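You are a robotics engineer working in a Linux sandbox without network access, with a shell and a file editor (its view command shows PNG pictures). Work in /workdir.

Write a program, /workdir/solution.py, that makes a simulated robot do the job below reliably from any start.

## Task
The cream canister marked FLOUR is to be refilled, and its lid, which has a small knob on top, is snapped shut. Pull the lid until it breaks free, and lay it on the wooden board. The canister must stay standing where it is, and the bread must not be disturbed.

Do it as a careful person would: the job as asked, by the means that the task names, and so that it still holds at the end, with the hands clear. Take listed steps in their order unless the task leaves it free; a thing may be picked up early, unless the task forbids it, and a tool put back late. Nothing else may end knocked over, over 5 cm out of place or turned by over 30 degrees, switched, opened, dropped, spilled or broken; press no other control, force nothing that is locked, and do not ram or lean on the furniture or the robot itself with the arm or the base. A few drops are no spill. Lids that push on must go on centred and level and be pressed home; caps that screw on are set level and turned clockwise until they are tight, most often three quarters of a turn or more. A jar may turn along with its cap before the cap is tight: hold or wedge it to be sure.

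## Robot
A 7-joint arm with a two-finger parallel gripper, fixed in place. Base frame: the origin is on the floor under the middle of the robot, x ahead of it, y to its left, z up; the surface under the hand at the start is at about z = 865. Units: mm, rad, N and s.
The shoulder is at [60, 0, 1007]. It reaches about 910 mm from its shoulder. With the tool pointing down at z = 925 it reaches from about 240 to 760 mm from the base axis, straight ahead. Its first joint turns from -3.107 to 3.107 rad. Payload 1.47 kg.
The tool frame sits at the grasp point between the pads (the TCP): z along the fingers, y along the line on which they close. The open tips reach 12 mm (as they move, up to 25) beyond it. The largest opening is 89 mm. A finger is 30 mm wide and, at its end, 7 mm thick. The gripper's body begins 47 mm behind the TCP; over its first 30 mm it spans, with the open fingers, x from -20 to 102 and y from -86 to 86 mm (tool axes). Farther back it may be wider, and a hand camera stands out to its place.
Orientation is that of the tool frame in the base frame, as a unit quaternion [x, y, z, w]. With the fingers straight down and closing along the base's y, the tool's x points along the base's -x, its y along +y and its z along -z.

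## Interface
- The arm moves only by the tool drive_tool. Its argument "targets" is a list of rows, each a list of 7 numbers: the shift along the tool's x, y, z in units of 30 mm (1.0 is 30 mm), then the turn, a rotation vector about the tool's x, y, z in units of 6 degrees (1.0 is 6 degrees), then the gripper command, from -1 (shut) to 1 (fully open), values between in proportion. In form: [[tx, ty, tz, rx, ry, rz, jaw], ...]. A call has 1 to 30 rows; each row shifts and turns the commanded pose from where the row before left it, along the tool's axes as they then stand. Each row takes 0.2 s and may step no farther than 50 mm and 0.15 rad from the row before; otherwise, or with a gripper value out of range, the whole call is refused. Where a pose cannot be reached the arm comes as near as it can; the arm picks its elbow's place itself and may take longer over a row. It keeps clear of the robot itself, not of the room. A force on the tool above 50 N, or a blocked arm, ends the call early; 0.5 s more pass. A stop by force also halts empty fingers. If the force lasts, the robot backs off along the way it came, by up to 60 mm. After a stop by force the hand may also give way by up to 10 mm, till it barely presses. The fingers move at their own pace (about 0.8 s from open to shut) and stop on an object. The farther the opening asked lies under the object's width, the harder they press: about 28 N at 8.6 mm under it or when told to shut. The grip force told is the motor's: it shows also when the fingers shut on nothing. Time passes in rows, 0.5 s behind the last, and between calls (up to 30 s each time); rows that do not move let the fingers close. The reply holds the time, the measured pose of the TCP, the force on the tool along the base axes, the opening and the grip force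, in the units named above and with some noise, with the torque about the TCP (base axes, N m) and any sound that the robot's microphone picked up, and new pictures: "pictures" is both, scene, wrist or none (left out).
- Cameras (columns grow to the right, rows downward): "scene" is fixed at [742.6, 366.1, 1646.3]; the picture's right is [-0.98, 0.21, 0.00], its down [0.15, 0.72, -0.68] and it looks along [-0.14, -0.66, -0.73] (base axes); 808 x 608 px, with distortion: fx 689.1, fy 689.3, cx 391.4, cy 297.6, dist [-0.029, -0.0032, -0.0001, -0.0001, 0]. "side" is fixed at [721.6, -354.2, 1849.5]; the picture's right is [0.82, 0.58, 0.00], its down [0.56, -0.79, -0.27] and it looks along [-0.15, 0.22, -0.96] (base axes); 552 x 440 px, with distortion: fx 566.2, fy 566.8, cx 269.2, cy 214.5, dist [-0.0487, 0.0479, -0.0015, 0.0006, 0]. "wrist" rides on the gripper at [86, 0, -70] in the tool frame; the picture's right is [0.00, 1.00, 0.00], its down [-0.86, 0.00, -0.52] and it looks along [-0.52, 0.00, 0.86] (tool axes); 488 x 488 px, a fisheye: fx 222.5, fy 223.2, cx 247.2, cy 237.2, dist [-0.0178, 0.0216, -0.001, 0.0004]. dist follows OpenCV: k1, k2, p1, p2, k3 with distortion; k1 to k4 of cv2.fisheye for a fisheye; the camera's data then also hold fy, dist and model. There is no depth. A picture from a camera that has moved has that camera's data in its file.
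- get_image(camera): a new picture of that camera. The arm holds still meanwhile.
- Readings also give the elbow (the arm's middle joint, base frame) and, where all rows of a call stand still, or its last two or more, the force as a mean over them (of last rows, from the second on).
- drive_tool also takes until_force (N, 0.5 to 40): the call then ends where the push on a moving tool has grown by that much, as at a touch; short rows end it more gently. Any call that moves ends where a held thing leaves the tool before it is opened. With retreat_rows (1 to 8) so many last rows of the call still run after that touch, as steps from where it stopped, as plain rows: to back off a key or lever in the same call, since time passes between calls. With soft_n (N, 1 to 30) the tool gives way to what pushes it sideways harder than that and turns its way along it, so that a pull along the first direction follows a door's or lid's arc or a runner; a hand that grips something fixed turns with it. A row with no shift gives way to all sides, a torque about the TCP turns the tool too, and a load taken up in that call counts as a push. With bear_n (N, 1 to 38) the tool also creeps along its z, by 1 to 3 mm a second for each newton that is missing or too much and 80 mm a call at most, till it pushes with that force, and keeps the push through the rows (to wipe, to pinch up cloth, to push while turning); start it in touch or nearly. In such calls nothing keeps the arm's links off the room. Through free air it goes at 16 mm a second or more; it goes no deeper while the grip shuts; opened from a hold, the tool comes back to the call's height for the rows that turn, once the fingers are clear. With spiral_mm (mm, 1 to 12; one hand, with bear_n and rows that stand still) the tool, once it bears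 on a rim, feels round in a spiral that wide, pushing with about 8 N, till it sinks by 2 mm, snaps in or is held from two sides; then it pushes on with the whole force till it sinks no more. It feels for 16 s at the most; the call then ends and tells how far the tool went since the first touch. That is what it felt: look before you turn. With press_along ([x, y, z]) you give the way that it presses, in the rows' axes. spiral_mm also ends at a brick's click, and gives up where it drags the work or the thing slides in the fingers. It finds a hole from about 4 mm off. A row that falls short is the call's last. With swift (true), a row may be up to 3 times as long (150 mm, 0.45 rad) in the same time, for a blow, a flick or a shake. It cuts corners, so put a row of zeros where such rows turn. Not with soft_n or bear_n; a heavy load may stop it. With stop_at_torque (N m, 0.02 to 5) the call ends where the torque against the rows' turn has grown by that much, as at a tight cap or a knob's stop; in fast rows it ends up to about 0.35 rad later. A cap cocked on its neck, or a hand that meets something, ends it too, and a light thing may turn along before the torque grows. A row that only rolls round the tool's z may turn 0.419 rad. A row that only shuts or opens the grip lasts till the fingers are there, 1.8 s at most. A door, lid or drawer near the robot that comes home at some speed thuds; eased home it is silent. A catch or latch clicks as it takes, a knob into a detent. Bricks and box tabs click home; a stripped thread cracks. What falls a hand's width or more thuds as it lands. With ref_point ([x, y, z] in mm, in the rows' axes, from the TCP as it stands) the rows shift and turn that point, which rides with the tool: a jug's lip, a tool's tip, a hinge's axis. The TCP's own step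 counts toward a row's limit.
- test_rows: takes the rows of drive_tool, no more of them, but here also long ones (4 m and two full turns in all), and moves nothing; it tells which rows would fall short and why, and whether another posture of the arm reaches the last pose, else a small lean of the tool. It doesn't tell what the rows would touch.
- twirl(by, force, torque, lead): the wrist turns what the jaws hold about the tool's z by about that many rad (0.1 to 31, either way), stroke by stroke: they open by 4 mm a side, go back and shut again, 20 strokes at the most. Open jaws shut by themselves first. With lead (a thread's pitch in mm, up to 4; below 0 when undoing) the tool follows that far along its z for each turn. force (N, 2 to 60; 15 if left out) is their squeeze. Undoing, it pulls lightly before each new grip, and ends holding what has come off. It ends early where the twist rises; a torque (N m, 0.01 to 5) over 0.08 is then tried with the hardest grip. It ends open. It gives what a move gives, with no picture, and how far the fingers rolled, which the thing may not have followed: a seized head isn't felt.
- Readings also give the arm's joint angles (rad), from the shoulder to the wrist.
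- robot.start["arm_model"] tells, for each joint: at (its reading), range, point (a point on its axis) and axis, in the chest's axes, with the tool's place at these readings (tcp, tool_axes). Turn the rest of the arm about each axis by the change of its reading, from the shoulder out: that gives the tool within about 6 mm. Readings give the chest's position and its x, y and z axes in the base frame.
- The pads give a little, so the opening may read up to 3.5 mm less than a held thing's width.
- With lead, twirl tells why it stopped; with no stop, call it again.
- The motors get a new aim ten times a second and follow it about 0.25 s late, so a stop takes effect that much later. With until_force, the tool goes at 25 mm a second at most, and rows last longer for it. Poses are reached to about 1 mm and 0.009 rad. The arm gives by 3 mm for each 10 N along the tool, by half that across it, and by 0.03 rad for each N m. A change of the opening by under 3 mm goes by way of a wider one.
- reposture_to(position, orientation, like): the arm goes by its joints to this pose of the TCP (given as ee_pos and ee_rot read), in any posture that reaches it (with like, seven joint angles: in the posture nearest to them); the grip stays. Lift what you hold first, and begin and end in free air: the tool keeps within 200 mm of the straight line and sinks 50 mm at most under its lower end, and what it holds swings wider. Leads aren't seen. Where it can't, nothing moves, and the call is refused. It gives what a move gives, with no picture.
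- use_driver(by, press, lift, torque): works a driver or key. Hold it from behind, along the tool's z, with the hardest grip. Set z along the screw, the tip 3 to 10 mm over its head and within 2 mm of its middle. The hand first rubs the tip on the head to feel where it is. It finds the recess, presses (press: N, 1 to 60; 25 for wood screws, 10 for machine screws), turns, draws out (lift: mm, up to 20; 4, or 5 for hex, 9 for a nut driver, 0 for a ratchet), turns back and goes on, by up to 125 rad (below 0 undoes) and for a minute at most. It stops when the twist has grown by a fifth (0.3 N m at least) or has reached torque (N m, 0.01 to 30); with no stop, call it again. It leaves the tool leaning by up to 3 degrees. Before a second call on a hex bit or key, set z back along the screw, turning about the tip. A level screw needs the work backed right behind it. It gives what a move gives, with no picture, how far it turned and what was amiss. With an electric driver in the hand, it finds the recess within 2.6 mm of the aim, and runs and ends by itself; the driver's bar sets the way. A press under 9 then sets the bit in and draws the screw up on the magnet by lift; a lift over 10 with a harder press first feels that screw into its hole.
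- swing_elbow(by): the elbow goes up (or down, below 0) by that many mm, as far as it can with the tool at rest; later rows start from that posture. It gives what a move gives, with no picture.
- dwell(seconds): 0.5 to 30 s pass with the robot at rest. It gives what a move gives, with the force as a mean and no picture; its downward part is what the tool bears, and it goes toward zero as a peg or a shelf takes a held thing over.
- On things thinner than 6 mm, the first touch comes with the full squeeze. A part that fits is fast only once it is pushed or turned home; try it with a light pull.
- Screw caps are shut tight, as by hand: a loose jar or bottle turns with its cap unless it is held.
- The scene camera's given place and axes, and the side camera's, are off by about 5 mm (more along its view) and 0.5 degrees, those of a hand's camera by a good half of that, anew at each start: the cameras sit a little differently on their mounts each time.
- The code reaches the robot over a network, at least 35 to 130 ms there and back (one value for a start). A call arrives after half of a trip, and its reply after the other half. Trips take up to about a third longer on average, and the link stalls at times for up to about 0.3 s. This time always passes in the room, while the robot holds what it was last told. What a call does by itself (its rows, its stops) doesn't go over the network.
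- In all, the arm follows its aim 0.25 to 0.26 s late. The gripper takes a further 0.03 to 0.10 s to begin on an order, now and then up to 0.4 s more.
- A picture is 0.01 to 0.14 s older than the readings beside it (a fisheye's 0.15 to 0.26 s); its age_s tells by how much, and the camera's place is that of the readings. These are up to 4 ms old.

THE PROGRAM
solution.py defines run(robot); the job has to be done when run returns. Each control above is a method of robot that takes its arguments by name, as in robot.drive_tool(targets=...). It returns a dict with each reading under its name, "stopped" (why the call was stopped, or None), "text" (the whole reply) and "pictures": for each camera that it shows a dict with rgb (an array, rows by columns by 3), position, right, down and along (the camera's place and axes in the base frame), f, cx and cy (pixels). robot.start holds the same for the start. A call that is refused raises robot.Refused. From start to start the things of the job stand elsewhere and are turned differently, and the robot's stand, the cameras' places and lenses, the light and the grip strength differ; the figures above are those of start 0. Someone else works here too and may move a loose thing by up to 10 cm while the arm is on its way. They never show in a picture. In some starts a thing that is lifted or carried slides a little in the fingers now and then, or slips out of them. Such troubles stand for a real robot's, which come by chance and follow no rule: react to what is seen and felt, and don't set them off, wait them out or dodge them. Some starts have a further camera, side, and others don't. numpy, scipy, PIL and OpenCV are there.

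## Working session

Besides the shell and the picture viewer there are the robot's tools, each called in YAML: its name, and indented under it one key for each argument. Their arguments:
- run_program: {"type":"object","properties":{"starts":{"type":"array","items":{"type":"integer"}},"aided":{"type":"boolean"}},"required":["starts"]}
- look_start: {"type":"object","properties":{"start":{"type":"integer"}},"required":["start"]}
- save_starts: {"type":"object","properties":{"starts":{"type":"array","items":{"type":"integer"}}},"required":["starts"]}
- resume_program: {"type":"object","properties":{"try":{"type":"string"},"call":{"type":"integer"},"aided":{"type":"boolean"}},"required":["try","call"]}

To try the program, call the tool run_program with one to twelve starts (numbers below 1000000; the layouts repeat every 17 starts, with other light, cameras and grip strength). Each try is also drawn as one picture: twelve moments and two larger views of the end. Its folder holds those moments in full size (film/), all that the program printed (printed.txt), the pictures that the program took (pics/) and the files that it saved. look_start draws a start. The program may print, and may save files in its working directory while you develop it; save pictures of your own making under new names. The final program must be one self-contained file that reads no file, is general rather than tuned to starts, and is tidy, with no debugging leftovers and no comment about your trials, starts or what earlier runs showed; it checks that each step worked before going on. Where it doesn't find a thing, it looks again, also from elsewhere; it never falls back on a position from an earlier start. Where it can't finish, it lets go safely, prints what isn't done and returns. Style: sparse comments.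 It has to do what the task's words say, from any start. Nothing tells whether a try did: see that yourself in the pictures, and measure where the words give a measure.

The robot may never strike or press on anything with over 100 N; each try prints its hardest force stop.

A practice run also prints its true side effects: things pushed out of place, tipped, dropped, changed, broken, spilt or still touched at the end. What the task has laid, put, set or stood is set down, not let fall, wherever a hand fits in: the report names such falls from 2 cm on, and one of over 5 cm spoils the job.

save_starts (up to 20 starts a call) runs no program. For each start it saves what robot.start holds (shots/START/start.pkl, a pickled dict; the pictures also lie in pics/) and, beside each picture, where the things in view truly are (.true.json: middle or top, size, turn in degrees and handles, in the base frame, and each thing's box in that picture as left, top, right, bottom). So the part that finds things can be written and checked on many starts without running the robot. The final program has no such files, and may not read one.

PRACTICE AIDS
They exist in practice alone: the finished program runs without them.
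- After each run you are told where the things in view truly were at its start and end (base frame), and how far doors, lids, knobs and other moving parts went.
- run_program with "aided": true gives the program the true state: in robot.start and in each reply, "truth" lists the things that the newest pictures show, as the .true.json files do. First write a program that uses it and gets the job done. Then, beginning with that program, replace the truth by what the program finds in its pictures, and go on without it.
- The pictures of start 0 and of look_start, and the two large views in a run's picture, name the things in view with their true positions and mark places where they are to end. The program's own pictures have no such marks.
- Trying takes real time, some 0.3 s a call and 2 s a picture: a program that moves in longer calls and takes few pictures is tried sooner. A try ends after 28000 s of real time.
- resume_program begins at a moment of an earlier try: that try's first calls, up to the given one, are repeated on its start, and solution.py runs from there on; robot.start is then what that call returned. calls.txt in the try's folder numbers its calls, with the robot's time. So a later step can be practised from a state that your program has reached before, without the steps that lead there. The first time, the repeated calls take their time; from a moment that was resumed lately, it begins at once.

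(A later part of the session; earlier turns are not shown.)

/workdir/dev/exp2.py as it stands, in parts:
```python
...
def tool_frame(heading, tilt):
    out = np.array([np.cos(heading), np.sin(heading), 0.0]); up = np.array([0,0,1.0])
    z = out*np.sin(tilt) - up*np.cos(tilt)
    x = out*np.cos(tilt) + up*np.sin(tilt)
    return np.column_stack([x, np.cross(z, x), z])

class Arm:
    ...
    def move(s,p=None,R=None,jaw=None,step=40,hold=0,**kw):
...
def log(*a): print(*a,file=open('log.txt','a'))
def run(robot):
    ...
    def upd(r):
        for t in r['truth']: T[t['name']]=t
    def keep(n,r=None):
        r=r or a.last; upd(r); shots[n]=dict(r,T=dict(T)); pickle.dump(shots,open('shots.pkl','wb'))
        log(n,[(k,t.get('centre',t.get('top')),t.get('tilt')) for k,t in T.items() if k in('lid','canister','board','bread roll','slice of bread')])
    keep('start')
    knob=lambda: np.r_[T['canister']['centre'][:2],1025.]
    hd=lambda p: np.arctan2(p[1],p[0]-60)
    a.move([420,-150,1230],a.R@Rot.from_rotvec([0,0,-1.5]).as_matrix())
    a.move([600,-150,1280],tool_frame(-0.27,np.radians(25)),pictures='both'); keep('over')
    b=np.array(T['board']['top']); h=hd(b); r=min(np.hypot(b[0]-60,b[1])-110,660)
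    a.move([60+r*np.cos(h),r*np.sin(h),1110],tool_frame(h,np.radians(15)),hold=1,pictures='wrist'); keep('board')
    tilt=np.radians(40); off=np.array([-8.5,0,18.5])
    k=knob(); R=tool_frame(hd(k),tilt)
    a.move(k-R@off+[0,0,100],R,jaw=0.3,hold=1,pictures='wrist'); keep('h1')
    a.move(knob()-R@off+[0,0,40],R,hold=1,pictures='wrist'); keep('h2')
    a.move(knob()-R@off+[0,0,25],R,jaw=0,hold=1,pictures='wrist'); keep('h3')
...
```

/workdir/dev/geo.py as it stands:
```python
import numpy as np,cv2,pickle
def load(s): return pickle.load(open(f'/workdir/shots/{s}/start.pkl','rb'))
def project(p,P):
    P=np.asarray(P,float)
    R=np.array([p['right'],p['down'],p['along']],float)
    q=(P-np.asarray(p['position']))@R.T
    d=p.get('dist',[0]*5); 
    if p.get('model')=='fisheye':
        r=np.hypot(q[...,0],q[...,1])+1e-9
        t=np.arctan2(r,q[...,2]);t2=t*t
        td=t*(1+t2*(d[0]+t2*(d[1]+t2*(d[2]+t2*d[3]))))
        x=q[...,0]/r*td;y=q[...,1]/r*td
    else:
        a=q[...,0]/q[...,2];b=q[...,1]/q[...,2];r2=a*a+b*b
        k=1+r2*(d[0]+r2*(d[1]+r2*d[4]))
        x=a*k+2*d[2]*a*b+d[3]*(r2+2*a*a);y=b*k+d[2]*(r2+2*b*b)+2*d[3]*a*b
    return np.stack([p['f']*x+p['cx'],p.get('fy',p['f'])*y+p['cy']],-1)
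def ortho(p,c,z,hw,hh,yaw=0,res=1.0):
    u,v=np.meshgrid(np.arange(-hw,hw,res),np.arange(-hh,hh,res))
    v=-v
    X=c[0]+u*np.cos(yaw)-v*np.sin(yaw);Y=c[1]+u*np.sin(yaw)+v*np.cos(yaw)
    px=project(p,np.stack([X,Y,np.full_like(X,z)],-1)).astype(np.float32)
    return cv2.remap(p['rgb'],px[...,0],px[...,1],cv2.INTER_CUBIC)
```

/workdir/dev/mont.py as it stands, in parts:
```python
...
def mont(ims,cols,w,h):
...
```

run_program:
  starts: [17,18,19,20,21,22,23,24,25]
  aided: true

```text
start 17: the program ran to its end; ended at 35 s after 18 calls; force stops 0; side effects: none; picture: runs/006_start17/film.png
truly, at the start (base frame, mm): canister middle [565.0, -348.0, 932.0], turned 58.0 degrees; board top [766.0, -77.0, 887.0], turned -7.0 degrees; lid middle [565.0, -348.0, 1008.0], turned 58.0 degrees
truly, at the end (base frame, mm): canister middle [565.0, -348.0, 932.0], turned 58.0 degrees; board top [766.0, -77.0, 887.0], turned -7.0 degrees; bread roll middle [825.0, -93.0, 910.0]; slice of bread middle [677.0, -49.0, 894.0]; wooden board middle [766.0, -77.0, 876.0], turned -7.0 degrees; lid middle [908.0, -15.0, 909.0], turned 92.0 degrees; toaster lever middle [801.0, 200.0, 991.0], slid to -0.0 (shut 0.0, open 76.0); toaster middle [832.0, 200.0, 960.0], turned -90.0 degrees; toaster browning dial middle [692.0, 170.0, 903.0], turned to 100.0 degrees (shut 0.0, open 250.0); table light switch middle [1042.0, -100.0, 1199.0], turned to 8.0 degrees (shut -8.0, open 8.0); toaster cancel button middle [695.0, 230.0, 903.0], slid to -0.0 (shut 0.0, open 2.0); dial middle [850.0, 345.0, 913.0], turned to 0.0 degrees (shut 0.0, open 355.0); toaster cord middle [999.0, 295.0, 893.0]; toaster plug middle [1050.0, 330.0, 1020.0], turned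 -90.0 degrees
truly, parts that move: toaster browning dial turns from 0 (shut) to 250 (open) degrees: 100 at the start, 100 to 100 on the way, 100 at the end; toaster lever slides from 0 (shut) to 76 (open) mm: -0 at the start, -0 to -0 on the way, -0 at the end; toaster cancel button slides from 0 (shut) to 2 (open) mm: -0 at the start, -0 to -0 on the way, -0 at the end; table light switch turns from -8 (shut) to 8 (open) degrees: 8 at the start, 8 to 8 on the way, 8 at the end; dial turns from 0 (shut) to 355 (open) degrees: 0 at the start, 0 to 0 on the way, 0 at the end

start 18: the program ran to its end; ended at 36 s after 18 calls; force stops 0; side effects: none; picture: runs/006_start18/film.png
truly, at the start (base frame, mm): canister middle [631.0, -338.0, 932.0], turned -108.0 degrees; board top [888.0, -72.0, 887.0], turned 90.0 degrees; lid middle [631.0, -338.0, 1008.0], turned -108.0 degrees
truly, at the end (base frame, mm): canister middle [631.0, -337.0, 932.0], turned -108.0 degrees; board top [888.0, -72.0, 887.0], turned 90.0 degrees; bread roll middle [896.0, -12.0, 910.0]; lid middle [746.0, -158.0, 904.0], turned -93.0 degrees; toaster browning dial middle [742.0, 270.0, 903.0], turned to 100.0 degrees (shut 0.0, open 250.0); toaster lever middle [851.0, 300.0, 991.0], slid to -0.0 (shut 0.0, open 76.0); wooden board middle [888.0, -72.0, 876.0], turned 90.0 degrees; toaster middle [882.0, 300.0, 960.0], turned -90.0 degrees; slice of bread middle [872.0, -164.0, 894.0]
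truly, parts that move: toaster browning dial turns from 0 (shut) to 250 (open) degrees: 100 at the start, 100 to 100 on the way, 100 at the end; toaster lever slides from 0 (shut) to 76 (open) mm: -0 at the start, -0 to -0 on the way, -0 at the end; toaster cancel button slides from 0 (shut) to 2 (open) mm: -0 at the start, -0 to -0 on the way, -0 at the end; kitchen scale tare button slides from 0 (shut) to 2 (open) mm: -0 at the start, -0 to -0 on the way, -0 at the end

start 19: the program ran to its end; ended at 33 s after 18 calls; force stops 0; side effects: none; picture: runs/006_start19/film.png
truly, at the start (base frame, mm): canister middle [618.0, -207.0, 932.0], turned -93.0 degrees; board top [815.0, 9.0, 887.0], turned -91.0 degrees; lid middle [618.0, -207.0, 1008.0], turned -93.0 degrees
truly, at the end (base frame, mm): canister middle [618.0, -207.0, 932.0], turned -93.0 degrees; board top [815.0, 9.0, 887.0], turned -91.0 degrees; bread roll middle [805.0, -51.0, 910.0]; lid middle [890.0, -124.0, 909.0], turned -82.0 degrees; wooden board middle [815.0, 9.0, 876.0], turned -91.0 degrees; table light switch middle [992.0, 0.0, 1199.0], turned to 8.0 degrees (shut -8.0, open 8.0); slice of bread middle [834.0, 100.0, 894.0]; toaster lever middle [751.0, 300.0, 991.0], slid to -0.0 (shut 0.0, open 76.0); toaster middle [782.0, 300.0, 960.0], turned -90.0 degrees; toaster browning dial middle [642.0, 270.0, 903.0], turned to 100.0 degrees (shut 0.0, open 250.0)
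truly, parts that move: table light switch turns from -8 (shut) to 8 (open) degrees: 8 at the start, 8 to 8 on the way, 8 at the end; toaster lever slides from 0 (shut) to 76 (open) mm: -0 at the start, -0 to -0 on the way, -0 at the end; toaster browning dial turns from 0 (shut) to 250 (open) degrees: 100 at the start, 100 to 100 on the way, 100 at the end

start 20: the program ran to its end; ended at 35 s after 18 calls; force stops 0; side effects: none; picture: runs/006_start20/film.png
truly, at the start (base frame, mm): canister middle [543.0, -334.0, 932.0], turned 119.0 degrees; board top [820.0, -135.0, 887.0], turned 112.0 degrees; lid middle [543.0, -334.0, 1008.0], turned 119.0 degrees
truly, at the end (base frame, mm): canister middle [543.0, -334.0, 932.0], turned 119.0 degrees; board top [820.0, -135.0, 887.0], turned 112.0 degrees; lid middle [696.0, -40.0, 909.0], turned 150.0 degrees; bread roll middle [805.0, -76.0, 910.0]; toaster browning dial middle [692.0, 220.0, 903.0], turned to 100.0 degrees (shut 0.0, open 250.0); wooden board middle [820.0, -135.0, 876.0], turned 112.0 degrees; toaster lever middle [801.0, 250.0, 991.0], slid to -0.0 (shut 0.0, open 76.0); toaster cancel button middle [695.0, 280.0, 903.0], slid to -0.0 (shut 0.0, open 2.0); slice of bread middle [838.0, -226.0, 894.0]; toaster middle [832.0, 250.0, 960.0], turned -90.0 degrees
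truly, parts that move: table light switch turns from -8 (shut) to 8 (open) degrees: 8 at the start, 8 to 8 on the way, 8 at the end; toaster browning dial turns from 0 (shut) to 250 (open) degrees: 100 at the start, 100 to 100 on the way, 100 at the end; toaster lever slides from 0 (shut) to 76 (open) mm: -0 at the start, -0 to -0 on the way, -0 at the end; toaster cancel button slides from 0 (shut) to 2 (open) mm: -0 at the start, -0 to -0 on the way, -0 at the end

start 21: the program ran to its end; ended at 30 s after 18 calls; force stops 0; side effects: none; picture: runs/006_start21/film.png
truly, at the start (base frame, mm): canister middle [684.0, -231.0, 932.0], turned -104.0 degrees; board top [776.0, 4.0, 887.0], turned -12.0 degrees
truly, at the end (base frame, mm): canister middle [684.0, -231.0, 932.0], turned -104.0 degrees; board top [776.0, 4.0, 887.0], turned -12.0 degrees; lid middle [684.0, -231.0, 1008.0], turned -104.0 degrees

start 22: the program ran to its end; ended at 36 s after 18 calls; force stops 0; side effects: none; picture: runs/006_start22/film.png
truly, at the start (base frame, mm): canister middle [501.0, -342.0, 932.0], turned -101.0 degrees; board top [823.0, -106.0, 887.0], turned 93.0 degrees; lid middle [501.0, -342.0, 1008.0], turned -101.0 degrees; toaster browning dial middle [642.0, 170.0, 903.0], turned to 100.0 degrees (shut 0.0, open 250.0); toaster lever middle [751.0, 200.0, 991.0], slid to -0.0 (shut 0.0, open 76.0)
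truly, at the end (base frame, mm): canister middle [501.0, -342.0, 932.0], turned -101.0 degrees; board top [823.0, -106.0, 887.0], turned 94.0 degrees; toaster lever middle [751.0, 200.0, 991.0], slid to -0.0 (shut 0.0, open 76.0); toaster browning dial middle [642.0, 170.0, 903.0], turned to 100.0 degrees (shut 0.0, open 250.0); bread roll middle [828.0, -46.0, 910.0]; toaster middle [782.0, 200.0, 960.0], turned -90.0 degrees; lid middle [613.0, -192.0, 887.0], turned -74.0 degrees; wooden board middle [823.0, -106.0, 876.0], turned 94.0 degrees; slice of bread middle [812.0, -198.0, 894.0]; table light switch middle [992.0, -100.0, 1199.0], turned to 8.0 degrees (shut -8.0, open 8.0); kitchen scale middle [615.0, 400.0, 874.0], turned -94.0 degrees
truly, parts that move: toaster browning dial turns from 0 (shut) to 250 (open) degrees: 100 at the start, 100 to 100 on the way, 100 at the end; toaster lever slides from 0 (shut) to 76 (open) mm: -0 at the start, -0 to -0 on the way, -0 at the end; table light switch turns from -8 (shut) to 8 (open) degrees: 8 at the start, 8 to 8 on the way, 8 at the end; toaster cancel button slides from 0 (shut) to 2 (open) mm: -0 at the start, -0 to -0 on the way, -0 at the end; kitchen scale tare button slides from 0 (shut) to 2 (open) mm: -0 at the start, -0 to -0 on the way, -0 at the end

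start 23: the program ran to its end; ended at 34 s after 18 calls; force stops 0; side effects: none; picture: runs/006_start23/film.png
truly, at the start (base frame, mm): canister middle [541.0, -388.0, 932.0], turned -99.0 degrees; board top [800.0, -146.0, 887.0], turned -96.0 degrees; lid middle [541.0, -388.0, 1008.0], turned -99.0 degrees; bread roll middle [785.0, -205.0, 910.0]; wooden board middle [800.0, -146.0, 876.0], turned -96.0 degrees
truly, at the end (base frame, mm): canister middle [541.0, -388.0, 932.0], turned -99.0 degrees; board top [800.0, -146.0, 887.0], turned -96.0 degrees; bread roll middle [785.0, -205.0, 910.0]; lid middle [864.0, -286.0, 909.0], turned -81.0 degrees; wooden board middle [800.0, -146.0, 876.0], turned -96.0 degrees; slice of bread middle [826.0, -57.0, 894.0]
truly, parts that move: toaster browning dial turns from 0 (shut) to 250 (open) degrees: 100 at the start, 100 to 100 on the way, 100 at the end; toaster lever slides from 0 (shut) to 76 (open) mm: -0 at the start, -0 to -0 on the way, -0 at the end

start 24: the program ran to its end; ended at 34 s after 18 calls; force stops 0; side effects: none; picture: runs/006_start24/film.png
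truly, at the start (base frame, mm): canister middle [554.0, -350.0, 932.0], turned 38.0 degrees; board top [665.0, -20.0, 887.0], turned 65.0 degrees; lid middle [554.0, -350.0, 1008.0], turned 38.0 degrees; slice of bread middle [611.0, -96.0, 894.0]; wooden board middle [665.0, -20.0, 876.0], turned 65.0 degrees; bread roll middle [698.0, 31.0, 910.0]
truly, at the end (base frame, mm): canister middle [554.0, -350.0, 932.0], turned 38.0 degrees; board top [665.0, -20.0, 887.0], turned 65.0 degrees; lid middle [652.0, 133.0, 909.0], turned 85.0 degrees; bread roll middle [698.0, 31.0, 910.0]; toaster browning dial middle [642.0, 270.0, 903.0], turned to 100.0 degrees (shut 0.0, open 250.0); wooden board middle [665.0, -20.0, 876.0], turned 65.0 degrees; slice of bread middle [611.0, -96.0, 894.0]; toaster lever middle [751.0, 300.0, 991.0], slid to -0.0 (shut 0.0, open 76.0); toaster middle [782.0, 300.0, 960.0], turned -90.0 degrees; kitchen scale tare button middle [525.0, 451.0, 884.0], slid to -0.0 (shut 0.0, open 2.0)
truly, parts that move: table light switch turns from -8 (shut) to 8 (open) degrees: 8 at the start, 8 to 8 on the way, 8 at the end; toaster browning dial turns from 0 (shut) to 250 (open) degrees: 100 at the start, 100 to 100 on the way, 100 at the end; toaster lever slides from 0 (shut) to 76 (open) mm: -0 at the start, -0 to -0 on the way, -0 at the end; toaster cancel button slides from 0 (shut) to 2 (open) mm: -0 at the start, -0 to -0 on the way, -0 at the end; kitchen scale tare button slides from 0 (shut) to 2 (open) mm: -0 at the start, -0 to -0 on the way, -0 at the end

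start 25: the program ran to its end; ended at 36 s after 18 calls; force stops 0; side effects: none; picture: runs/006_start25/film.png
truly, at the start (base frame, mm): canister middle [605.0, -442.0, 932.0], turned 59.0 degrees; board top [759.0, -148.0, 887.0], turned -3.0 degrees
truly, at the end (base frame, mm): canister middle [605.0, -442.0, 932.0], turned 59.0 degrees; board top [759.0, -148.0, 887.0], turned -3.0 degrees; bread roll middle [819.0, -160.0, 910.0]; lid middle [898.0, -78.0, 909.0], turned 92.0 degrees; slice of bread middle [669.0, -127.0, 894.0]; wooden board middle [759.0, -148.0, 876.0], turned -3.0 degrees; toaster lever middle [751.0, 200.0, 991.0], slid to -0.0 (shut 0.0, open 76.0); toaster middle [782.0, 200.0, 960.0], turned -90.0 degrees; toaster browning dial middle [642.0, 170.0, 903.0], turned to 100.0 degrees (shut 0.0, open 250.0)
truly, parts that move: table light switch turns from -8 (shut) to 8 (open) degrees: 8 at the start, 8 to 8 on the way, 8 at the end; toaster lever slides from 0 (shut) to 76 (open) mm: -0 at the start, -0 to -0 on the way, -0 at the end; toaster browning dial turns from 0 (shut) to 250 (open) degrees: 100 at the start, 100 to 100 on the way, 100 at the end
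```

```bash
cd /workdir/runs; for s in 18 21 22; do sed -n '/^h3/,/^rel/p' 006_start$s/log.txt | sed "s/'mean force'/mf/; s/('board'.*('lid'/lid/; s/\.0//g; s/, ('bread.*//; s/, ('slice.*//" | cut -c1-260; echo; done; cd ../dev; python3 -c "
import cv2,pickle;from mont import mont
ims=[]
for s in [18,21,22]:
    S=pickle.load(open(f'../runs/006_start{s}/shots.pkl','rb'))
    ims+=[(f'{s} {n}',S[n]['pictures'][c]['rgb']) for n,c in [('at','wrist'),('held','wrist'),('carry','wrist'),('carry','scene')]]
cv2.imwrite('o.png',mont(ims,4,420,400)[...,::-1])
"
```

```text
h3 [('canister', [631, -338, 932], 0), lid, [631, -338, 1008], 0)
t 14.5 cmd [ 626.4 -335.3 1044.6] err [-0.7  0.6 -0.2] [-0.   0.1  0.3] F [0.9, -0.2, 0.1] T [0, 0, 01] gap 44.2 0 None {}
at [('canister', [631, -338, 932], 0), lid, [631, -338, 1008], 0)
t 15.6 cmd [ 626.4 -335.3 1044.6] err [-0.7  0.6 -0. ] [-0.   0.1  0.3] F [0.4, 0.1, -0.5] T [-01, 0, -04] gap 27 0.1 None {mf: [-0.4, 0.23, -0.37]}
t 17.2 cmd [ 626.4 -335.3 1044.6] err [-0.8  0.8  1.3] [0.  0.2 0.3] F [1, -2, 3] T [-01, -02, 0] gap 21.1 28.2 None {mf: [0.22, -1.13, 1.43]}
t 19.6 cmd [ 626.4 -335.3 1050.6] err [-0.5  0.3  0.3] [-0.1 -0.   0.3] F [-0.3, -0.2, -1.1] T [02, -04, 01] gap 21.1 27.8 None {mf: [-06, 09, -0.35], 'heard': 'pop'}
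t 21.8 cmd [ 626.4 -335.3 1080.6] err [-0.4  0.2 -0.1] [-0.   0.1  0.3] F [-0.5, 0.4, -0.1] T [01, 02, 04] gap 21.1 27.8 None {mf: [0.12, -0.39, -0.55]}
held [('canister', [631, -337, 932], 0), lid, [631, -338, 1043], 0)
t 25.1 cmd [ 766.2   57.4 1080.6] err [ -40.2 -113.2    0.4] [-6.4 -0.3  7.7] F [0, 1, -0.9] T [-0.1, -03, -09] gap 0.1 23 stopped in row 14: the held thing left the tool; the commanded pose is now the measured one {'heard': 'thud'}
carry [('canister', [631, -337, 932], 0), lid, [746, -158, 904], 19)
t 27.6 cmd [ 804.6   60.6 1015.6] err [ 20.4 -18.1   0.2] [-7.   0.   7.7] F [0.6, 1, -0.6] T [02, -01, -02] gap 0.1 22.8 None {}
above [('canister', [631, -337, 932], 0), lid, [746, -158, 904], 19)
t 29.4 cmd [804.6  60.6 955.6] err [ 20.  -19.5   1.4] [-7.1  0.2  7.8] F [0.1, -0.1, 0.3] T [01, 0, 01] gap 0.1 22.9 None {}
t 32 cmd [804.6  60.6 940.6] err [ 18.8 -19.1   2.1] [-7.   0.   7.7] F [0.4, -0.1, -0.1] T [02, 0, -01] gap 0.1 22.6 None {}
t 33.6 cmd [804.6  60.6 940.6] err [ 18.8 -19.1   2.1] [-7.   0.   7.7] F [-0.5, 0.1, -0.4] T [-01, 0, 0] gap 44.7 0 None {mf: [-02, -0.19, -08]}
t 34.7 cmd [766.2  57.4 986.6] err [ 17.8 -13.1   1.2] [-7.1  0.2  7.8] F [0.1, -0.7, 0.2] T [0, 04, 02] gap 44.7 0 None {}
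rel [('canister', [631, -337, 932], 0), lid, [746, -158, 904], 19)

h3 [('canister', [684, -231, 932], 0), lid, [684, -231, 1008], 0)
t 9.7 cmd [ 679.  -229.1 1044.6] err [-458.8  311.1  115.8] [-70.2 -13.9 103.5] F [-0.4, 0.8, 0.1] T [02, 05, 03] gap 44.8 0 None {}
at [('canister', [684, -231, 932], 0), lid, [684, -231, 1008], 0)
t 10.8 cmd [ 679.  -229.1 1044.6] err [-458.4  311.4  115.8] [-70.2 -13.9 103.5] F [-0.6, 0.5, -0.1] T [02, 01, 0] gap 26.6 0.1 None {mf: [0.14, -0.12, 0.17]}
t 12.6 cmd [ 679.  -229.1 1044.6] err [-458.4  311.4  115.8] [-70.2 -13.9 103.5] F [0.1, 0.1, 0.3] T [01, 0, -02] gap 0 22.8 None {mf: [03, 03, -04]}
t 15 cmd [ 679.  -229.1 1050.6] err [-459.2  310.9  115.2] [-70.2 -13.9 103.5] F [0.7, 0.6, 0.5] T [-01, 02, -02] gap 0 22.6 None {mf: [-0.2, -0.12, -0.22]}
t 17.1 cmd [ 679.  -229.1 1080.6] err [-463.6  303.9  114.3] [-70.2 -13.9 103.5] F [0, 0.6, 0.5] T [-01, 01, 01] gap 0 22.9 None {mf: [-03, -07, 03]}
held [('canister', [684, -231, 932], 0), lid, [684, -231, 1008], 0)
t 20 cmd [ 878.4   50.  1080.6] err [-584.4 -191.6   78.6] [-71.7  -9.  112.2] F [-0.4, -0.1, 0.2] T [01, 0, -01] gap 0 23.2 None {'out of reach, approached as far as the arm can': "row 10 (row 10: the arm would meet the robot's body; short by 12 mm and 017 ra
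carry [('canister', [684, -231, 932], 0), lid, [684, -231, 1008], 0)
t 21.4 cmd [ 916.9   52.3 1015.6] err [-636.9 -207.4   70.1] [-71.8  -8.7 112. ] F [-0.2, 0.2, -0.7] T [01, -02, 0] gap 0 23 None {}
above [('canister', [684, -231, 932], 0), lid, [684, -231, 1008], 0)
t 23.2 cmd [916.9  52.3 955.6] err [-628.6 -195.    72.9] [-71.8  -8.7 112. ] F [-0.6, 0.3, -0.1] T [-02, -02, -01] gap 0 22.2 None {}
t 25.8 cmd [916.9  52.3 940.6] err [-625.7 -191.9   73.8] [-71.6  -8.7 112.1] F [0.4, -0.3, -0.1] T [0, 01, -04] gap 0 23 None {}
t 27.4 cmd [916.9  52.3 940.6] err [-625.7 -191.9   73.9] [-71.6  -8.7 112.1] F [-0.4, 0.2, 0] T [-02, 01, 02] gap 44.6 0.2 None {mf: [0.13, 07, -05]}
t 28.3 cmd [878.4  50.  986.6] err [-570.2 -170.3   82.4] [-71.8  -8.9 112.1] F [-0.1, 0.7, -0.7] T [02, 0, 05] gap 44.6 0.1 None {}
rel [('canister', [684, -231, 932], 0), lid, [684, -231, 1008], 0)

h3 [('canister', [501, -342, 932], 0), lid, [501, -342, 1008], 0)
t 14.5 cmd [ 496.7 -338.7 1044.6] err [1.  0.8 0.1] [-0. -0. -0.] F [1, 0.3, -0.2] T [-01, 0, 01] gap 45.1 0 None {}
at [('canister', [501, -342, 932], 0), lid, [501, -342, 1008], 0)
t 15.7 cmd [ 496.7 -338.7 1044.6] err [0.9 0.7 0.2] [-0. -0. -0.] F [0.6, 0.3, -0.4] T [-01, 03, 01] gap 27 0.1 None {mf: [-0.28, 02, -0.22]}
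t 17.3 cmd [ 496.7 -338.7 1044.6] err [0.8 0.5 0.3] [-0. -0. -0.] F [-0.5, 0, 0.2] T [0, 01, -02] gap 20.9 27.4 None {mf: [-0.36, -0.69, 04]}
t 19.6 cmd [ 496.7 -338.7 1050.6] err [ 0.3  0.8 -0. ] [-0.  -0.1 -0.1] F [0.3, -0.2, -1] T [02, 01, -01] gap 20.9 27.9 None {mf: [05, -0.29, -0.61], 'heard': 'pop'}
t 21.8 cmd [ 496.7 -338.7 1080.6] err [-0.1  0.6  0.5] [-0.  -0.1 -0.1] F [0.3, 0, -1.4] T [-02, 03, 02] gap 20.9 27.5 None {mf: [-0.17, -0.14, -0.29]}
held [('canister', [501, -342, 932], 0), lid, [500, -341, 1044], 0)
t 24.9 cmd [ 694.2   21.3 1080.6] err [-6.800e+01 -1.225e+02  100e-01] [-8.8 -0.2 10.1] F [-0.1, 3, 0] T [-0.15, -01, -0.13] gap 0 23.1 stopped in row 13: the held thing left the tool; the commanded pose is now the measured one {'heard': 'thud'}
carry [('canister', [501, -342, 932], 0), lid, [613, -192, 887], 0)
t 27.3 cmd [ 732.8   22.6 1015.6] err [ 26.5 -33.6  -0.6] [-9.2 -0.3 10.3] F [-0.7, -0.4, 0.1] T [02, 03, -02] gap 0 22.8 None {}
above [('canister', [501, -342, 932], 0), lid, [613, -192, 887], 0)
t 29.1 cmd [732.8  22.6 955.6] err [ 25.4 -33.   -1.3] [-9.2 -0.1 10.2] F [-0.1, 0, 1.5] T [02, 05, 02] gap 0 22.5 None {}
t 31.7 cmd [732.8  22.6 940.6] err [ 25.2 -33.3  -0.4] [-9.2 -0.1 10.3] F [-0.2, 1, 0.6] T [-02, 02, 04] gap 0 22.7 None {}
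t 33.3 cmd [732.8  22.6 940.6] err [ 25.2 -33.3  -0.4] [-9.2 -0.1 10.3] F [0.2, -0.5, 0] T [01, 0, 0] gap 44.8 0 None {mf: [-0.21, -04, 02]}
t 34.3 cmd [694.2  21.3 986.6] err [ 26.2 -23.4  -0.4] [-9.1 -0.1 10.2] F [-0.7, 0.1, -0.1] T [03, 0, -02] gap 44.8 0 None {}
rel [('canister', [501, -342, 932], 0), lid, [613, -192, 887], 0)
```

View /workdir/dev/o.png

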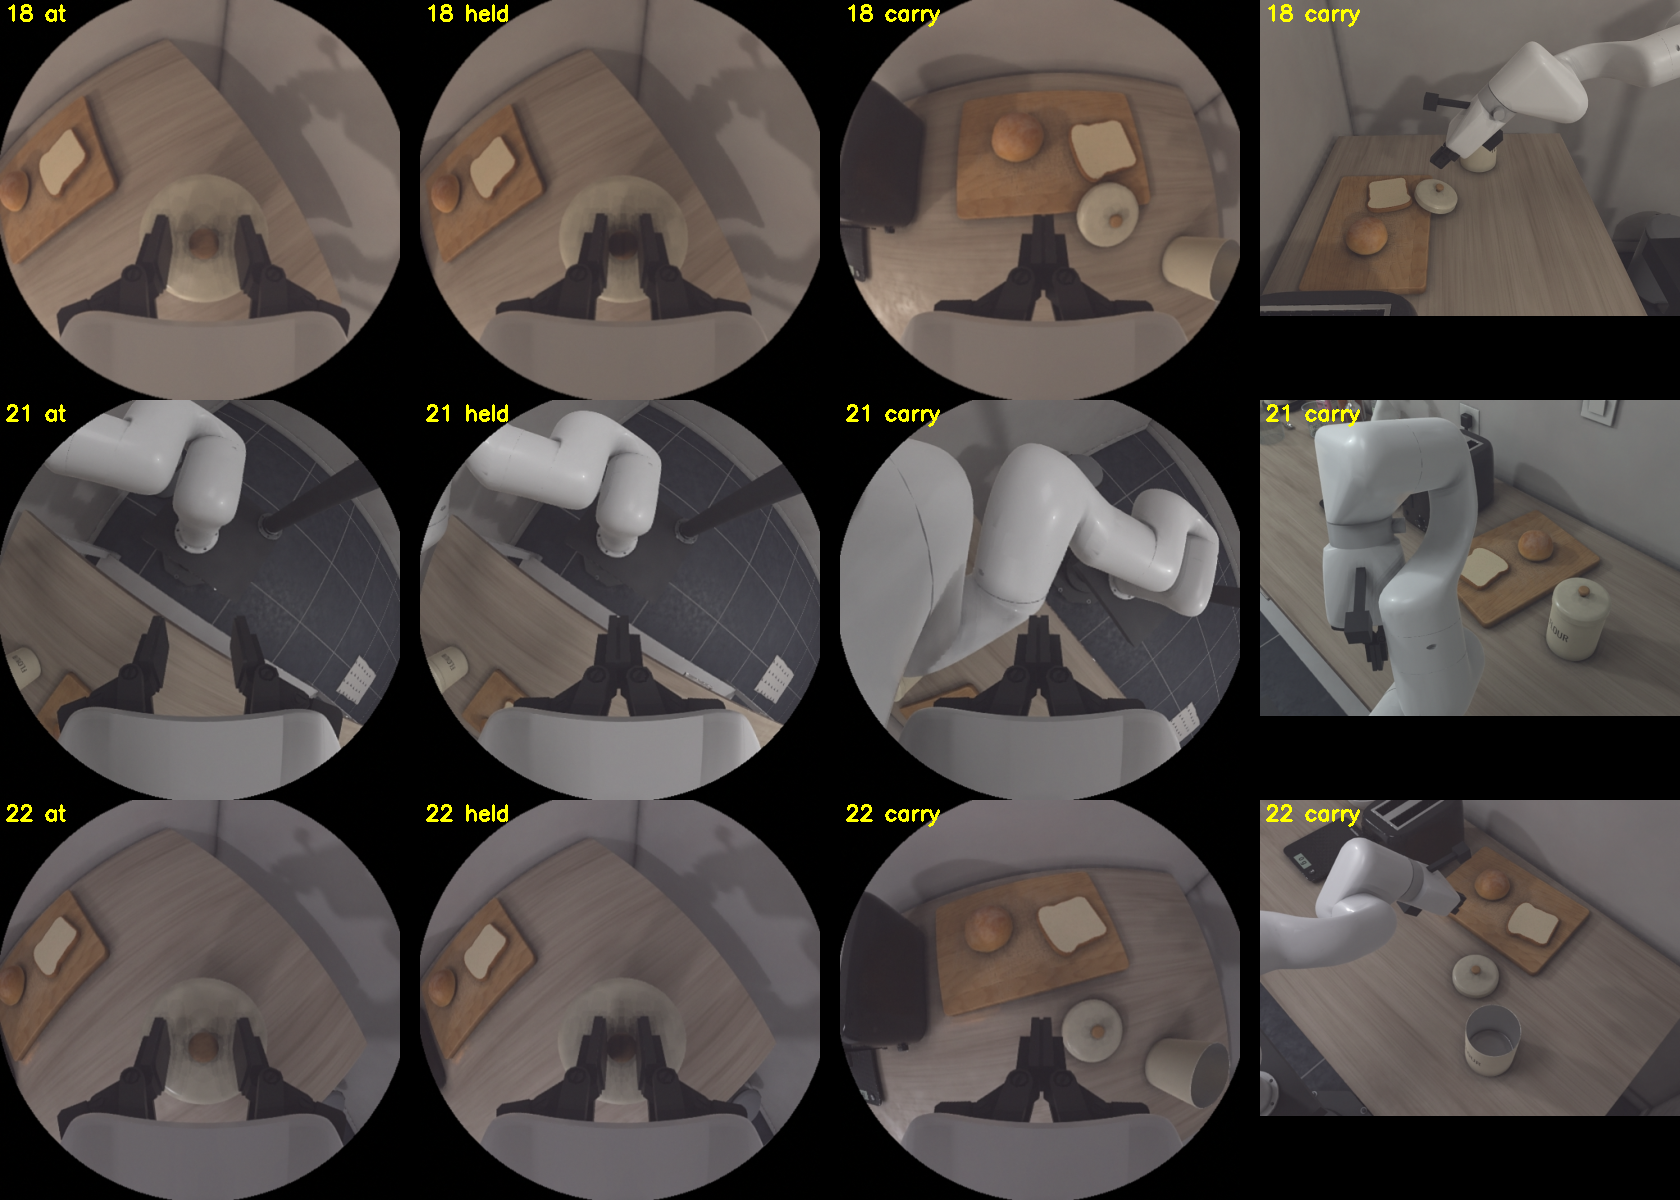

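```bash
cd /workdir/runs; head -5 006_start21/log.txt | cut -c1-420; cd ../dev; python3 -c "
from geo import *
for s in list(range(17,37))+[12,16]:
    d=load(s);print(s,d['ee_pos'],d['joint angles'])
S=pickle.load(open('../runs/006_start17/shots.pkl','rb'))
for n in S: print(n,S[n]['joint angles'])
"; grep -c "out of reach" ../runs/006*/log.txt
```

```text
start [('canister', [684.0, -231.0, 932.0], 0), ('board', [776.0, 4.0, 887.0], None)]
t 2.4 cmd [ 420. -150. 1230.] err [-15.9  95.6   0.5] [-0.3  0.  31. ] F [0.1, 0.2, 0.1] T [-0.02, -0.03, -0.02] gap 89.0 0.0 None {'out of reach, approached as far as the arm can': "row 8 (row 8: the arm would meet the robot's body; short by 24.0 mm and 0.14 rad)"}
t 3.1 cmd [ 600. -150. 1280.] err [-196.1   95.5  -49.3] [-23.9 -16.8 107.8] F [0.2, -0.3, -0.1] T [0.01, 0.02, -0.01] gap 89.0 0.1 None {'out of reach, approached as far as the arm can': "row 1 (row 1: the arm would meet the robot's body; short by 17.0 mm and 0.122 rad)"}
over [('canister', [684.0, -231.0, 932.0], 0), ('board', [776.0, 4.0, 887.0], None), ('lid', [684.0, -231.0, 1008.0], 0)]
t 3.9 cmd [ 666.     3.4 1110. ] err [-258.4  -58.8  116.6] [-16.4  -8.6 124.7] F [-0.9, 0.3, -0.2] T [0.0, -0.01, 0.0] gap 89.0 0.1 None {'out of reach, approached as far as the arm can': "row 1 (row 1: the arm would meet the robot's body; short by 35.0 mm and 0.052 rad)"}
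17 [333.5, -252.4, 1134.8] [-0.581, -0.335, -0.129, 1.892, -0.042, 1.581, 2.438]
18 [444.3, -128.5, 1168.7] [-0.845, -0.215, 0.438, 1.662, 0.091, 1.674, 2.735]
19 [414.9, -150.3, 1211.3] [-0.805, -0.213, 0.328, 1.539, 0.072, 1.803, 2.674]
20 [275.1, -278.7, 1220.2] [-0.881, -0.293, -0.023, 1.599, -0.007, 1.836, 2.236]
21 [375.0, 112.1, 1230.3] [1.309, -0.457, -0.614, 1.588, -0.274, 1.922, -2.494]
22 [458.6, -64.4, 1206.2] [-1.929, -0.693, 1.012, 1.45, 0.644, 2.014, 2.412]
23 [462.5, -207.1, 1144.7] [-0.468, -0.052, -0.007, 1.59, 0.0, 1.604, 2.667]
24 [391.7, -136.2, 1134.3] [-1.761, -0.761, 0.831, 1.892, 0.548, 1.785, 2.182]
25 [331.9, -159.0, 1229.2] [-0.607, -0.393, 0.052, 1.653, 0.021, 1.881, 2.588]
26 [417.4, -140.7, 1217.9] [-0.785, -0.208, 0.333, 1.513, 0.07, 1.824, 2.702]
27 [356.0, -220.0, 1184.4] [-0.592, -0.293, -0.037, 1.712, -0.01, 1.723, 2.515]
28 [355.4, -395.2, 1149.6] [-0.899, 0.101, -0.033, 1.395, 0.003, 1.646, 2.21]
29 [372.9, -119.8, 1224.6] [-1.777, -0.658, 0.759, 1.588, 0.485, 2.016, 2.232]
30 [318.5, 34.2, 1219.3] [1.236, -0.761, -0.499, 1.784, -0.375, 2.025, -2.454]
31 [210.8, -330.0, 1236.3] [-1.115, -0.229, -0.021, 1.487, -0.005, 1.883, 2.004]
32 [358.1, -158.2, 1237.0] [-0.658, -0.312, 0.122, 1.559, 0.04, 1.894, 2.611]
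33 [373.6, -359.6, 1142.8] [-0.843, 0.033, -0.01, 1.497, 0.0, 1.611, 2.288]
34 [267.4, -291.5, 1188.7] [-0.96, -0.321, 0.005, 1.723, 0.002, 1.74, 2.187]
35 [384.4, -76.4, 1234.6] [-1.758, -0.702, 0.768, 1.536, 0.539, 2.084, 2.306]
36 [377.8, -234.1, 1225.8] [-0.672, -0.143, 0.031, 1.436, 0.005, 1.847, 2.503]
12 [300.4, 111.6, 1186.3] [1.07, -0.677, -0.339, 1.936, -0.218, 1.848, -2.4]
16 [287.8, 140.6, 1188.7] [0.969, -0.628, -0.23, 1.927, -0.14, 1.829, -2.395]
start [-0.581, -0.335, -0.129, 1.892, -0.042, 1.581, 2.438]
over [-0.236, 0.126, -0.04, 1.126, 0.005, 1.459, -0.005]
board [-0.134, 0.218, 0.035, 1.436, -0.014, 1.229, 0.01]
h1 [-0.379, -0.04, -0.22, 1.878, -0.016, 0.607, 0.012]
h2 [-0.379, -0.014, -0.223, 2.025, -0.009, 0.435, 0.009]
h3 [-0.379, -0.002, -0.225, 2.054, 0.0, 0.394, 0.002]
at [-0.377, 0.021, -0.225, 2.101, 0.01, 0.323, -0.003]
held [-0.377, -0.012, -0.225, 2.028, -0.007, 0.431, 0.007]
carry [-0.047, 0.744, 0.052, 0.955, -0.044, 0.744, 0.019]
above [-0.035, 1.007, 0.045, 0.679, -0.045, 0.754, 0.016]
rel [-0.051, 0.756, 0.045, 1.197, -0.045, 0.489, 0.024]
end [-0.061, 0.354, 0.051, 1.531, -0.037, 0.559, 0.019]
../runs/006_start17/log.txt:0
../runs/006_start18/log.txt:0
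../runs/006_start19/log.txt:0
../runs/006_start20/log.txt:0
../runs/006_start21/log.txt:5
../runs/006_start22/log.txt:0
../runs/006_start23/log.txt:0
../runs/006_start24/log.txt:0
../runs/006_start25/log.txt:0
```

```bash
cd /workdir; python3 - <<'E'
s=open('dev/exp2.py').read()
s=s[:s.index("    a.move([420,-150,1230]")]
s+='''    a.move([450,-150,1250],a.R@Rot.from_rotvec([0,0,-1.5*np.sign(a.last['joint angles'][6])]).as_matrix())
    a.p,a.R=np.array([600,-150,1280.]),tool_frame(-0.27,np.radians(25))
    a.last=robot.reposture_to(position=a.p.tolist(),orientation=Rot.from_matrix(a.R).as_quat().tolist(),like=[-0.27,0.13,0,1.13,0,1.46,0]); log(a.last['text'])
    tilt=np.radians(5); off=np.array([-1,0,13])
    k=knob(); R=tool_frame(hd(k),tilt)
    a.move(knob()-R@off+[0,0,25],R,jaw=-0.3,hold=1)
    a.move(knob()-R@off+[0,0,8],R)
    a.move(knob()-R@off-[0,0,10],R,step=1,until_force=3)
    a.move(a.p+[0,0,1],jaw=-1,hold=3)
    a.move(a.p+[0,0,6],step=1,hold=3)
    a.move(a.p+[0,0,24],step=6,hold=3,pictures='wrist'); keep('held')
    b=T['board'];y=np.radians(b['yaw']);B=np.array([[np.cos(y),-np.sin(y)],[np.sin(y),np.cos(y)]])
    q=np.r_[np.array(b['top'][:2])+B@[133,78],887+39]
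    q[0]=min(q[0],700)
    R2=tool_frame(hd(q),tilt); g=q-R2@off
    a.move(g+[0,0,125],R2,step=15,pictures='both'); keep('carry')
'''
open('solution.py','w').write(s)
E
```

```text
(no output)
```

run_program:
  starts: [18,22]
  aided: true

```text
start 18: the program ran to its end; ended at 23 s after 9 calls; force stops 0; side effects: canister/cap is still touched; picture: runs/007_start18/film.png
truly, at the start (base frame, mm): canister middle [631.0, -338.0, 932.0], turned -108.0 degrees; board top [888.0, -72.0, 887.0], turned 90.0 degrees; lid middle [631.0, -338.0, 1008.0], turned -108.0 degrees
truly, at the end (base frame, mm): canister middle [631.0, -338.0, 932.0], turned -108.0 degrees; board top [888.0, -72.0, 887.0], turned 90.0 degrees; lid middle [701.0, 60.0, 1033.0], turned -71.0 degrees; bread roll middle [896.0, -12.0, 910.0]; toaster browning dial middle [742.0, 270.0, 903.0], turned to 100.0 degrees (shut 0.0, open 250.0); toaster lever middle [851.0, 300.0, 991.0], slid to -0.0 (shut 0.0, open 76.0); wooden board middle [888.0, -72.0, 876.0], turned 90.0 degrees; toaster middle [882.0, 300.0, 960.0], turned -90.0 degrees; slice of bread middle [872.0, -164.0, 894.0]; kitchen scale tare button middle [625.0, 451.0, 884.0], slid to -0.0 (shut 0.0, open 2.0)
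truly, parts that move: toaster browning dial turns from 0 (shut) to 250 (open) degrees: 100 at the start, 100 to 100 on the way, 100 at the end; toaster lever slides from 0 (shut) to 76 (open) mm: -0 at the start, -0 to -0 on the way, -0 at the end; kitchen scale tare button slides from 0 (shut) to 2 (open) mm: -0 at the start, -0 to -0 on the way, -0 at the end

start 22: the program ran to its end; ended at 24 s after 9 calls; force stops 0; side effects: canister/cap is still touched; picture: runs/007_start22/film.png
truly, at the start (base frame, mm): canister middle [501.0, -342.0, 932.0], turned -101.0 degrees; board top [823.0, -106.0, 887.0], turned 93.0 degrees; lid middle [501.0, -342.0, 1008.0], turned -101.0 degrees; toaster browning dial middle [642.0, 170.0, 903.0], turned to 100.0 degrees (shut 0.0, open 250.0); toaster lever middle [751.0, 200.0, 991.0], slid to -0.0 (shut 0.0, open 76.0)
truly, at the end (base frame, mm): canister middle [501.0, -342.0, 932.0], turned -101.0 degrees; board top [823.0, -106.0, 887.0], turned 93.0 degrees; lid middle [700.0, 25.0, 1031.0], turned -61.0 degrees; toaster lever middle [751.0, 200.0, 991.0], slid to -0.0 (shut 0.0, open 76.0); bread roll middle [827.0, -46.0, 910.0]; toaster browning dial middle [642.0, 170.0, 903.0], turned to 100.0 degrees (shut 0.0, open 250.0); toaster middle [782.0, 200.0, 960.0], turned -90.0 degrees; wooden board middle [823.0, -106.0, 876.0], turned 93.0 degrees; toaster cancel button middle [645.0, 230.0, 903.0], slid to -0.0 (shut 0.0, open 2.0); slice of bread middle [812.0, -198.0, 894.0]; table light switch middle [992.0, -100.0, 1199.0], turned to 8.0 degrees (shut -8.0, open 8.0); kitchen scale tare button middle [525.0, 351.0, 884.0], slid to -0.0 (shut 0.0, open 2.0); kitchen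 scale middle [615.0, 400.0, 874.0], turned -94.0 degrees
truly, parts that move: toaster browning dial turns from 0 (shut) to 250 (open) degrees: 100 at the start, 100 to 100 on the way, 100 at the end; toaster lever slides from 0 (shut) to 76 (open) mm: -0 at the start, -0 to -0 on the way, -0 at the end; table light switch turns from -8 (shut) to 8 (open) degrees: 8 at the start, 8 to 8 on the way, 8 at the end; toaster cancel button slides from 0 (shut) to 2 (open) mm: -0 at the start, -0 to -0 on the way, -0 at the end; kitchen scale tare button slides from 0 (shut) to 2 (open) mm: -0 at the start, -0 to -0 on the way, -0 at the end
```

```bash
cd /workdir/runs; for s in 18 22; do grep -v "^chest\|^force\|^ft_\|^finger\|^elbow\|^joints" 007_start$s/log.txt | sed "s/'mean force'/mf/; s/('board'.*('lid'/lid/; s/, ('bread.*//; s/, ('slice.*//" | cut -c1-220; echo; done
```

```text
start [('canister', [631.0, -338.0, 932.0], 0), lid, [631.0, -338.0, 1008.0], 0)]
t 2.8 cmd [ 450. -150. 1250.] err [ 0.2 -0.5  0.2] [ 0.2 -0.  -0.2] F [0.1, -0.8, 0.2] T [0.0, -0.03, 0.0] gap 88.7 0.0 None {}
time_s: 5.0
ee_pos: [600.1, -150.0, 1279.8]
ee_rot: [0.967, -0.132, 0.215, 0.03]
joint angles: [-0.387, 0.113, 0.134, 1.147, -0.021, 1.445, 0.012]
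t 7.6 cmd [ 630.9 -337.9 1063. ] err [-0.8  1.5  0.4] [-0.1 -0.1 -0.1] F [0.6, 0.4, -0.3] T [-0.02, -0.01, -0.02] gap 30.8 0.0 None {}
t 8.4 cmd [ 630.9 -337.9 1046. ] err [-0.4  0.2  2.8] [-0.1  0.1 -0.1] F [0.0, 0.6, 1.0] T [0.0, 0.02, -0.01] gap 30.9 0.1 None {}
t 11.2 cmd [ 630.9 -337.9 1028. ] err [-0.4  0.1 10.5] [-0.1 -0.1 -0.1] F [0.9, -0.2, 0.0] T [0.0, 0.02, 0.04] gap 30.9 0.1 stopped in row 11: the force on the tool changed by as much as was asked; the commanded pose now
t 12.6 cmd [ 630.5 -337.8 1039.5] err [0.2 0.3 0.4] [-0.1 -0.1 -0.1] F [-0.5, -0.1, 2.4] T [0.09, 0.02, -0.01] gap 20.8 28.2 None {mf: [0.01, -0.12, 0.13], 'heard': 'pop'}
t 15.0 cmd [ 630.5 -337.8 1045.5] err [ 0.7 -0.3 -0.5] [-0.1 -0.1 -0.1] F [-1.1, -0.1, -0.5] T [0.03, 0.04, 0.02] gap 20.8 27.5 None {mf: [-0.19, 0.02, -0.48]}
t 17.1 cmd [ 630.5 -337.8 1069.5] err [ 0.  -0.1  0.2] [-0.1 -0.1 -0.1] F [-0.3, 0.4, 0.3] T [0.03, -0.01, 0.0] gap 20.8 27.9 None {mf: [0.24, -0.16, -0.46]}
held [('canister', [631.0, -338.0, 932.0], 0), lid, [631.0, -338.0, 1038.0], 0)
t 23.1 cmd [ 699.9   61.  1064. ] err [ 0.5 -0.3  0.3] [ 0.1 -0.1  0.3] F [-1.1, 0.6, -1.6] T [0.0, 0.01, -0.04] gap 20.8 28.4 None {}
carry [('canister', [631.0, -338.0, 932.0], 0), lid, [701.0, 60.0, 1033.0], 3)

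start [('canister', [501.0, -342.0, 932.0], 0), lid, [501.0, -342.0, 1008.0], 0)]
t 2.9 cmd [ 450. -150. 1250.] err [-0.5 -0.5  0.6] [-0.2  0.3  0.1] F [0.4, -0.3, 1.1] T [0.0, 0.0, -0.02] gap 88.8 0.0 None {}
time_s: 5.8
ee_pos: [600.4, -149.7, 1279.8]
ee_rot: [0.967, -0.132, 0.214, 0.03]
joint angles: [-0.347, 0.113, 0.089, 1.145, -0.016, 1.447, 0.009]
t 8.1 cmd [ 500.9 -341.9 1063. ] err [ 0.1  1.8 -1.4] [0.  0.1 0.1] F [0.6, 0.6, -0.6] T [-0.02, 0.0, -0.02] gap 31.2 0.0 None {}
t 8.9 cmd [ 500.9 -341.9 1046. ] err [-0.2  0.7 -1.3] [ 0.1  0.2 -0. ] F [0.5, 0.6, -0.5] T [-0.02, 0.03, 0.01] gap 31.2 0.0 None {}
t 11.8 cmd [ 500.9 -341.9 1028. ] err [-0.9 -0.1 10.6] [0.  0.1 0.1] F [-0.2, 0.7, 0.1] T [0.0, 0.0, 0.02] gap 31.2 0.1 stopped in row 11: the force on the tool changed by as much as was asked; the commanded pose now lie
t 13.1 cmd [ 500.  -342.  1039.6] err [ 1.  -0.5  0.1] [-0.   0.2 -0.1] F [0.3, 1.5, -0.2] T [-0.02, -0.03, 0.01] gap 19.8 27.7 None {mf: [0.3, 0.26, 0.64]}
t 15.5 cmd [ 500.  -342.  1045.6] err [ 1.1  0.3 -0.4] [0.  0.1 0.1] F [-0.4, 0.6, -0.9] T [0.01, 0.0, -0.01] gap 19.8 27.8 None {mf: [-0.1, 0.2, -0.36], 'heard': 'pop'}
t 17.5 cmd [ 500.  -342.  1069.6] err [1.3 0.3 0. ] [0.  0.1 0.1] F [0.2, 0.1, 0.0] T [0.0, -0.01, 0.0] gap 19.8 27.7 None {mf: [0.23, 0.07, -0.45]}
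held [('canister', [501.0, -342.0, 932.0], 0), lid, [501.0, -341.0, 1038.0], 0)
t 23.7 cmd [ 699.9   22.7 1064. ] err [-0.1 -0.2 -0.5] [-0.3  0.   0.2] F [0.5, -0.2, -1.1] T [0.01, 0.0, -0.02] gap 20.4 27.4 None {}
carry [('canister', [501.0, -342.0, 932.0], 0), lid, [700.0, 25.0, 1031.0], 9)
```

```bash
cd /workdir; sed -i 's/tilt=np.radians(5); off=np.array(\[-1,0,13\])/tilt=np.radians(40); off=np.array([-7.5,0,17.0])/; s/a.move(a.p+\[0,0,1\],jaw=-1,hold=3)/a.move(a.p+[0,0,0.5],jaw=-1,hold=3)/' solution.py; cp solution.py dev/exp3.py
```

```text
(no output)
```

run_program:
  starts: [18,22]
  aided: true

```text
start 18: the program ran to its end; ended at 23 s after 9 calls; force stops 0; side effects: none; picture: runs/008_start18/film.png
truly, at the start (base frame, mm): canister middle [631.0, -338.0, 932.0], turned -108.0 degrees; board top [888.0, -72.0, 887.0], turned 90.0 degrees; lid middle [631.0, -338.0, 1008.0], turned -108.0 degrees
truly, at the end (base frame, mm): canister middle [631.0, -338.0, 932.0], turned -108.0 degrees; board top [888.0, -72.0, 887.0], turned 90.0 degrees; lid middle [697.0, -141.0, 887.0], turned -91.0 degrees; bread roll middle [896.0, -12.0, 910.0]; slice of bread middle [872.0, -164.0, 894.0]; wooden board middle [888.0, -72.0, 876.0], turned 90.0 degrees; toaster browning dial middle [742.0, 270.0, 903.0], turned to 100.0 degrees (shut 0.0, open 250.0); toaster lever middle [851.0, 300.0, 991.0], slid to -0.0 (shut 0.0, open 76.0); toaster cancel button middle [745.0, 330.0, 903.0], slid to -0.0 (shut 0.0, open 2.0); toaster middle [882.0, 300.0, 960.0], turned -90.0 degrees
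truly, parts that move: toaster browning dial turns from 0 (shut) to 250 (open) degrees: 100 at the start, 100 to 100 on the way, 100 at the end; toaster lever slides from 0 (shut) to 76 (open) mm: -0 at the start, -0 to -0 on the way, -0 at the end; toaster cancel button slides from 0 (shut) to 2 (open) mm: -0 at the start, -0 to -0 on the way, -0 at the end

start 22: the program ran to its end; ended at 25 s after 9 calls; force stops 0; side effects: canister/cap is still touched; picture: runs/008_start22/film.png
truly, at the start (base frame, mm): canister middle [501.0, -342.0, 932.0], turned -101.0 degrees; board top [823.0, -106.0, 887.0], turned 93.0 degrees; lid middle [501.0, -342.0, 1008.0], turned -101.0 degrees; toaster browning dial middle [642.0, 170.0, 903.0], turned to 100.0 degrees (shut 0.0, open 250.0); toaster lever middle [751.0, 200.0, 991.0], slid to -0.0 (shut 0.0, open 76.0)
truly, at the end (base frame, mm): canister middle [501.0, -342.0, 932.0], turned -101.0 degrees; board top [823.0, -106.0, 887.0], turned 93.0 degrees; lid middle [700.0, 22.0, 1035.0], turned -61.0 degrees; toaster lever middle [751.0, 200.0, 991.0], slid to -0.0 (shut 0.0, open 76.0); bread roll middle [827.0, -46.0, 910.0]; toaster browning dial middle [642.0, 170.0, 903.0], turned to 100.0 degrees (shut 0.0, open 250.0); toaster middle [782.0, 200.0, 960.0], turned -90.0 degrees; wooden board middle [823.0, -106.0, 876.0], turned 93.0 degrees; slice of bread middle [812.0, -198.0, 894.0]; table light switch middle [992.0, -100.0, 1199.0], turned to 8.0 degrees (shut -8.0, open 8.0); kitchen scale tare button middle [525.0, 351.0, 884.0], slid to -0.0 (shut 0.0, open 2.0); toaster plug middle [1000.0, 330.0, 1020.0], turned -90.0 degrees; kitchen scale middle [615.0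, 400.0, 874.0], turned -94.0 degrees
truly, parts that move: toaster browning dial turns from 0 (shut) to 250 (open) degrees: 100 at the start, 100 to 100 on the way, 100 at the end; toaster lever slides from 0 (shut) to 76 (open) mm: -0 at the start, -0 to -0 on the way, -0 at the end; table light switch turns from -8 (shut) to 8 (open) degrees: 8 at the start, 8 to 8 on the way, 8 at the end; kitchen scale tare button slides from 0 (shut) to 2 (open) mm: -0 at the start, -0 to -0 on the way, -0 at the end
```

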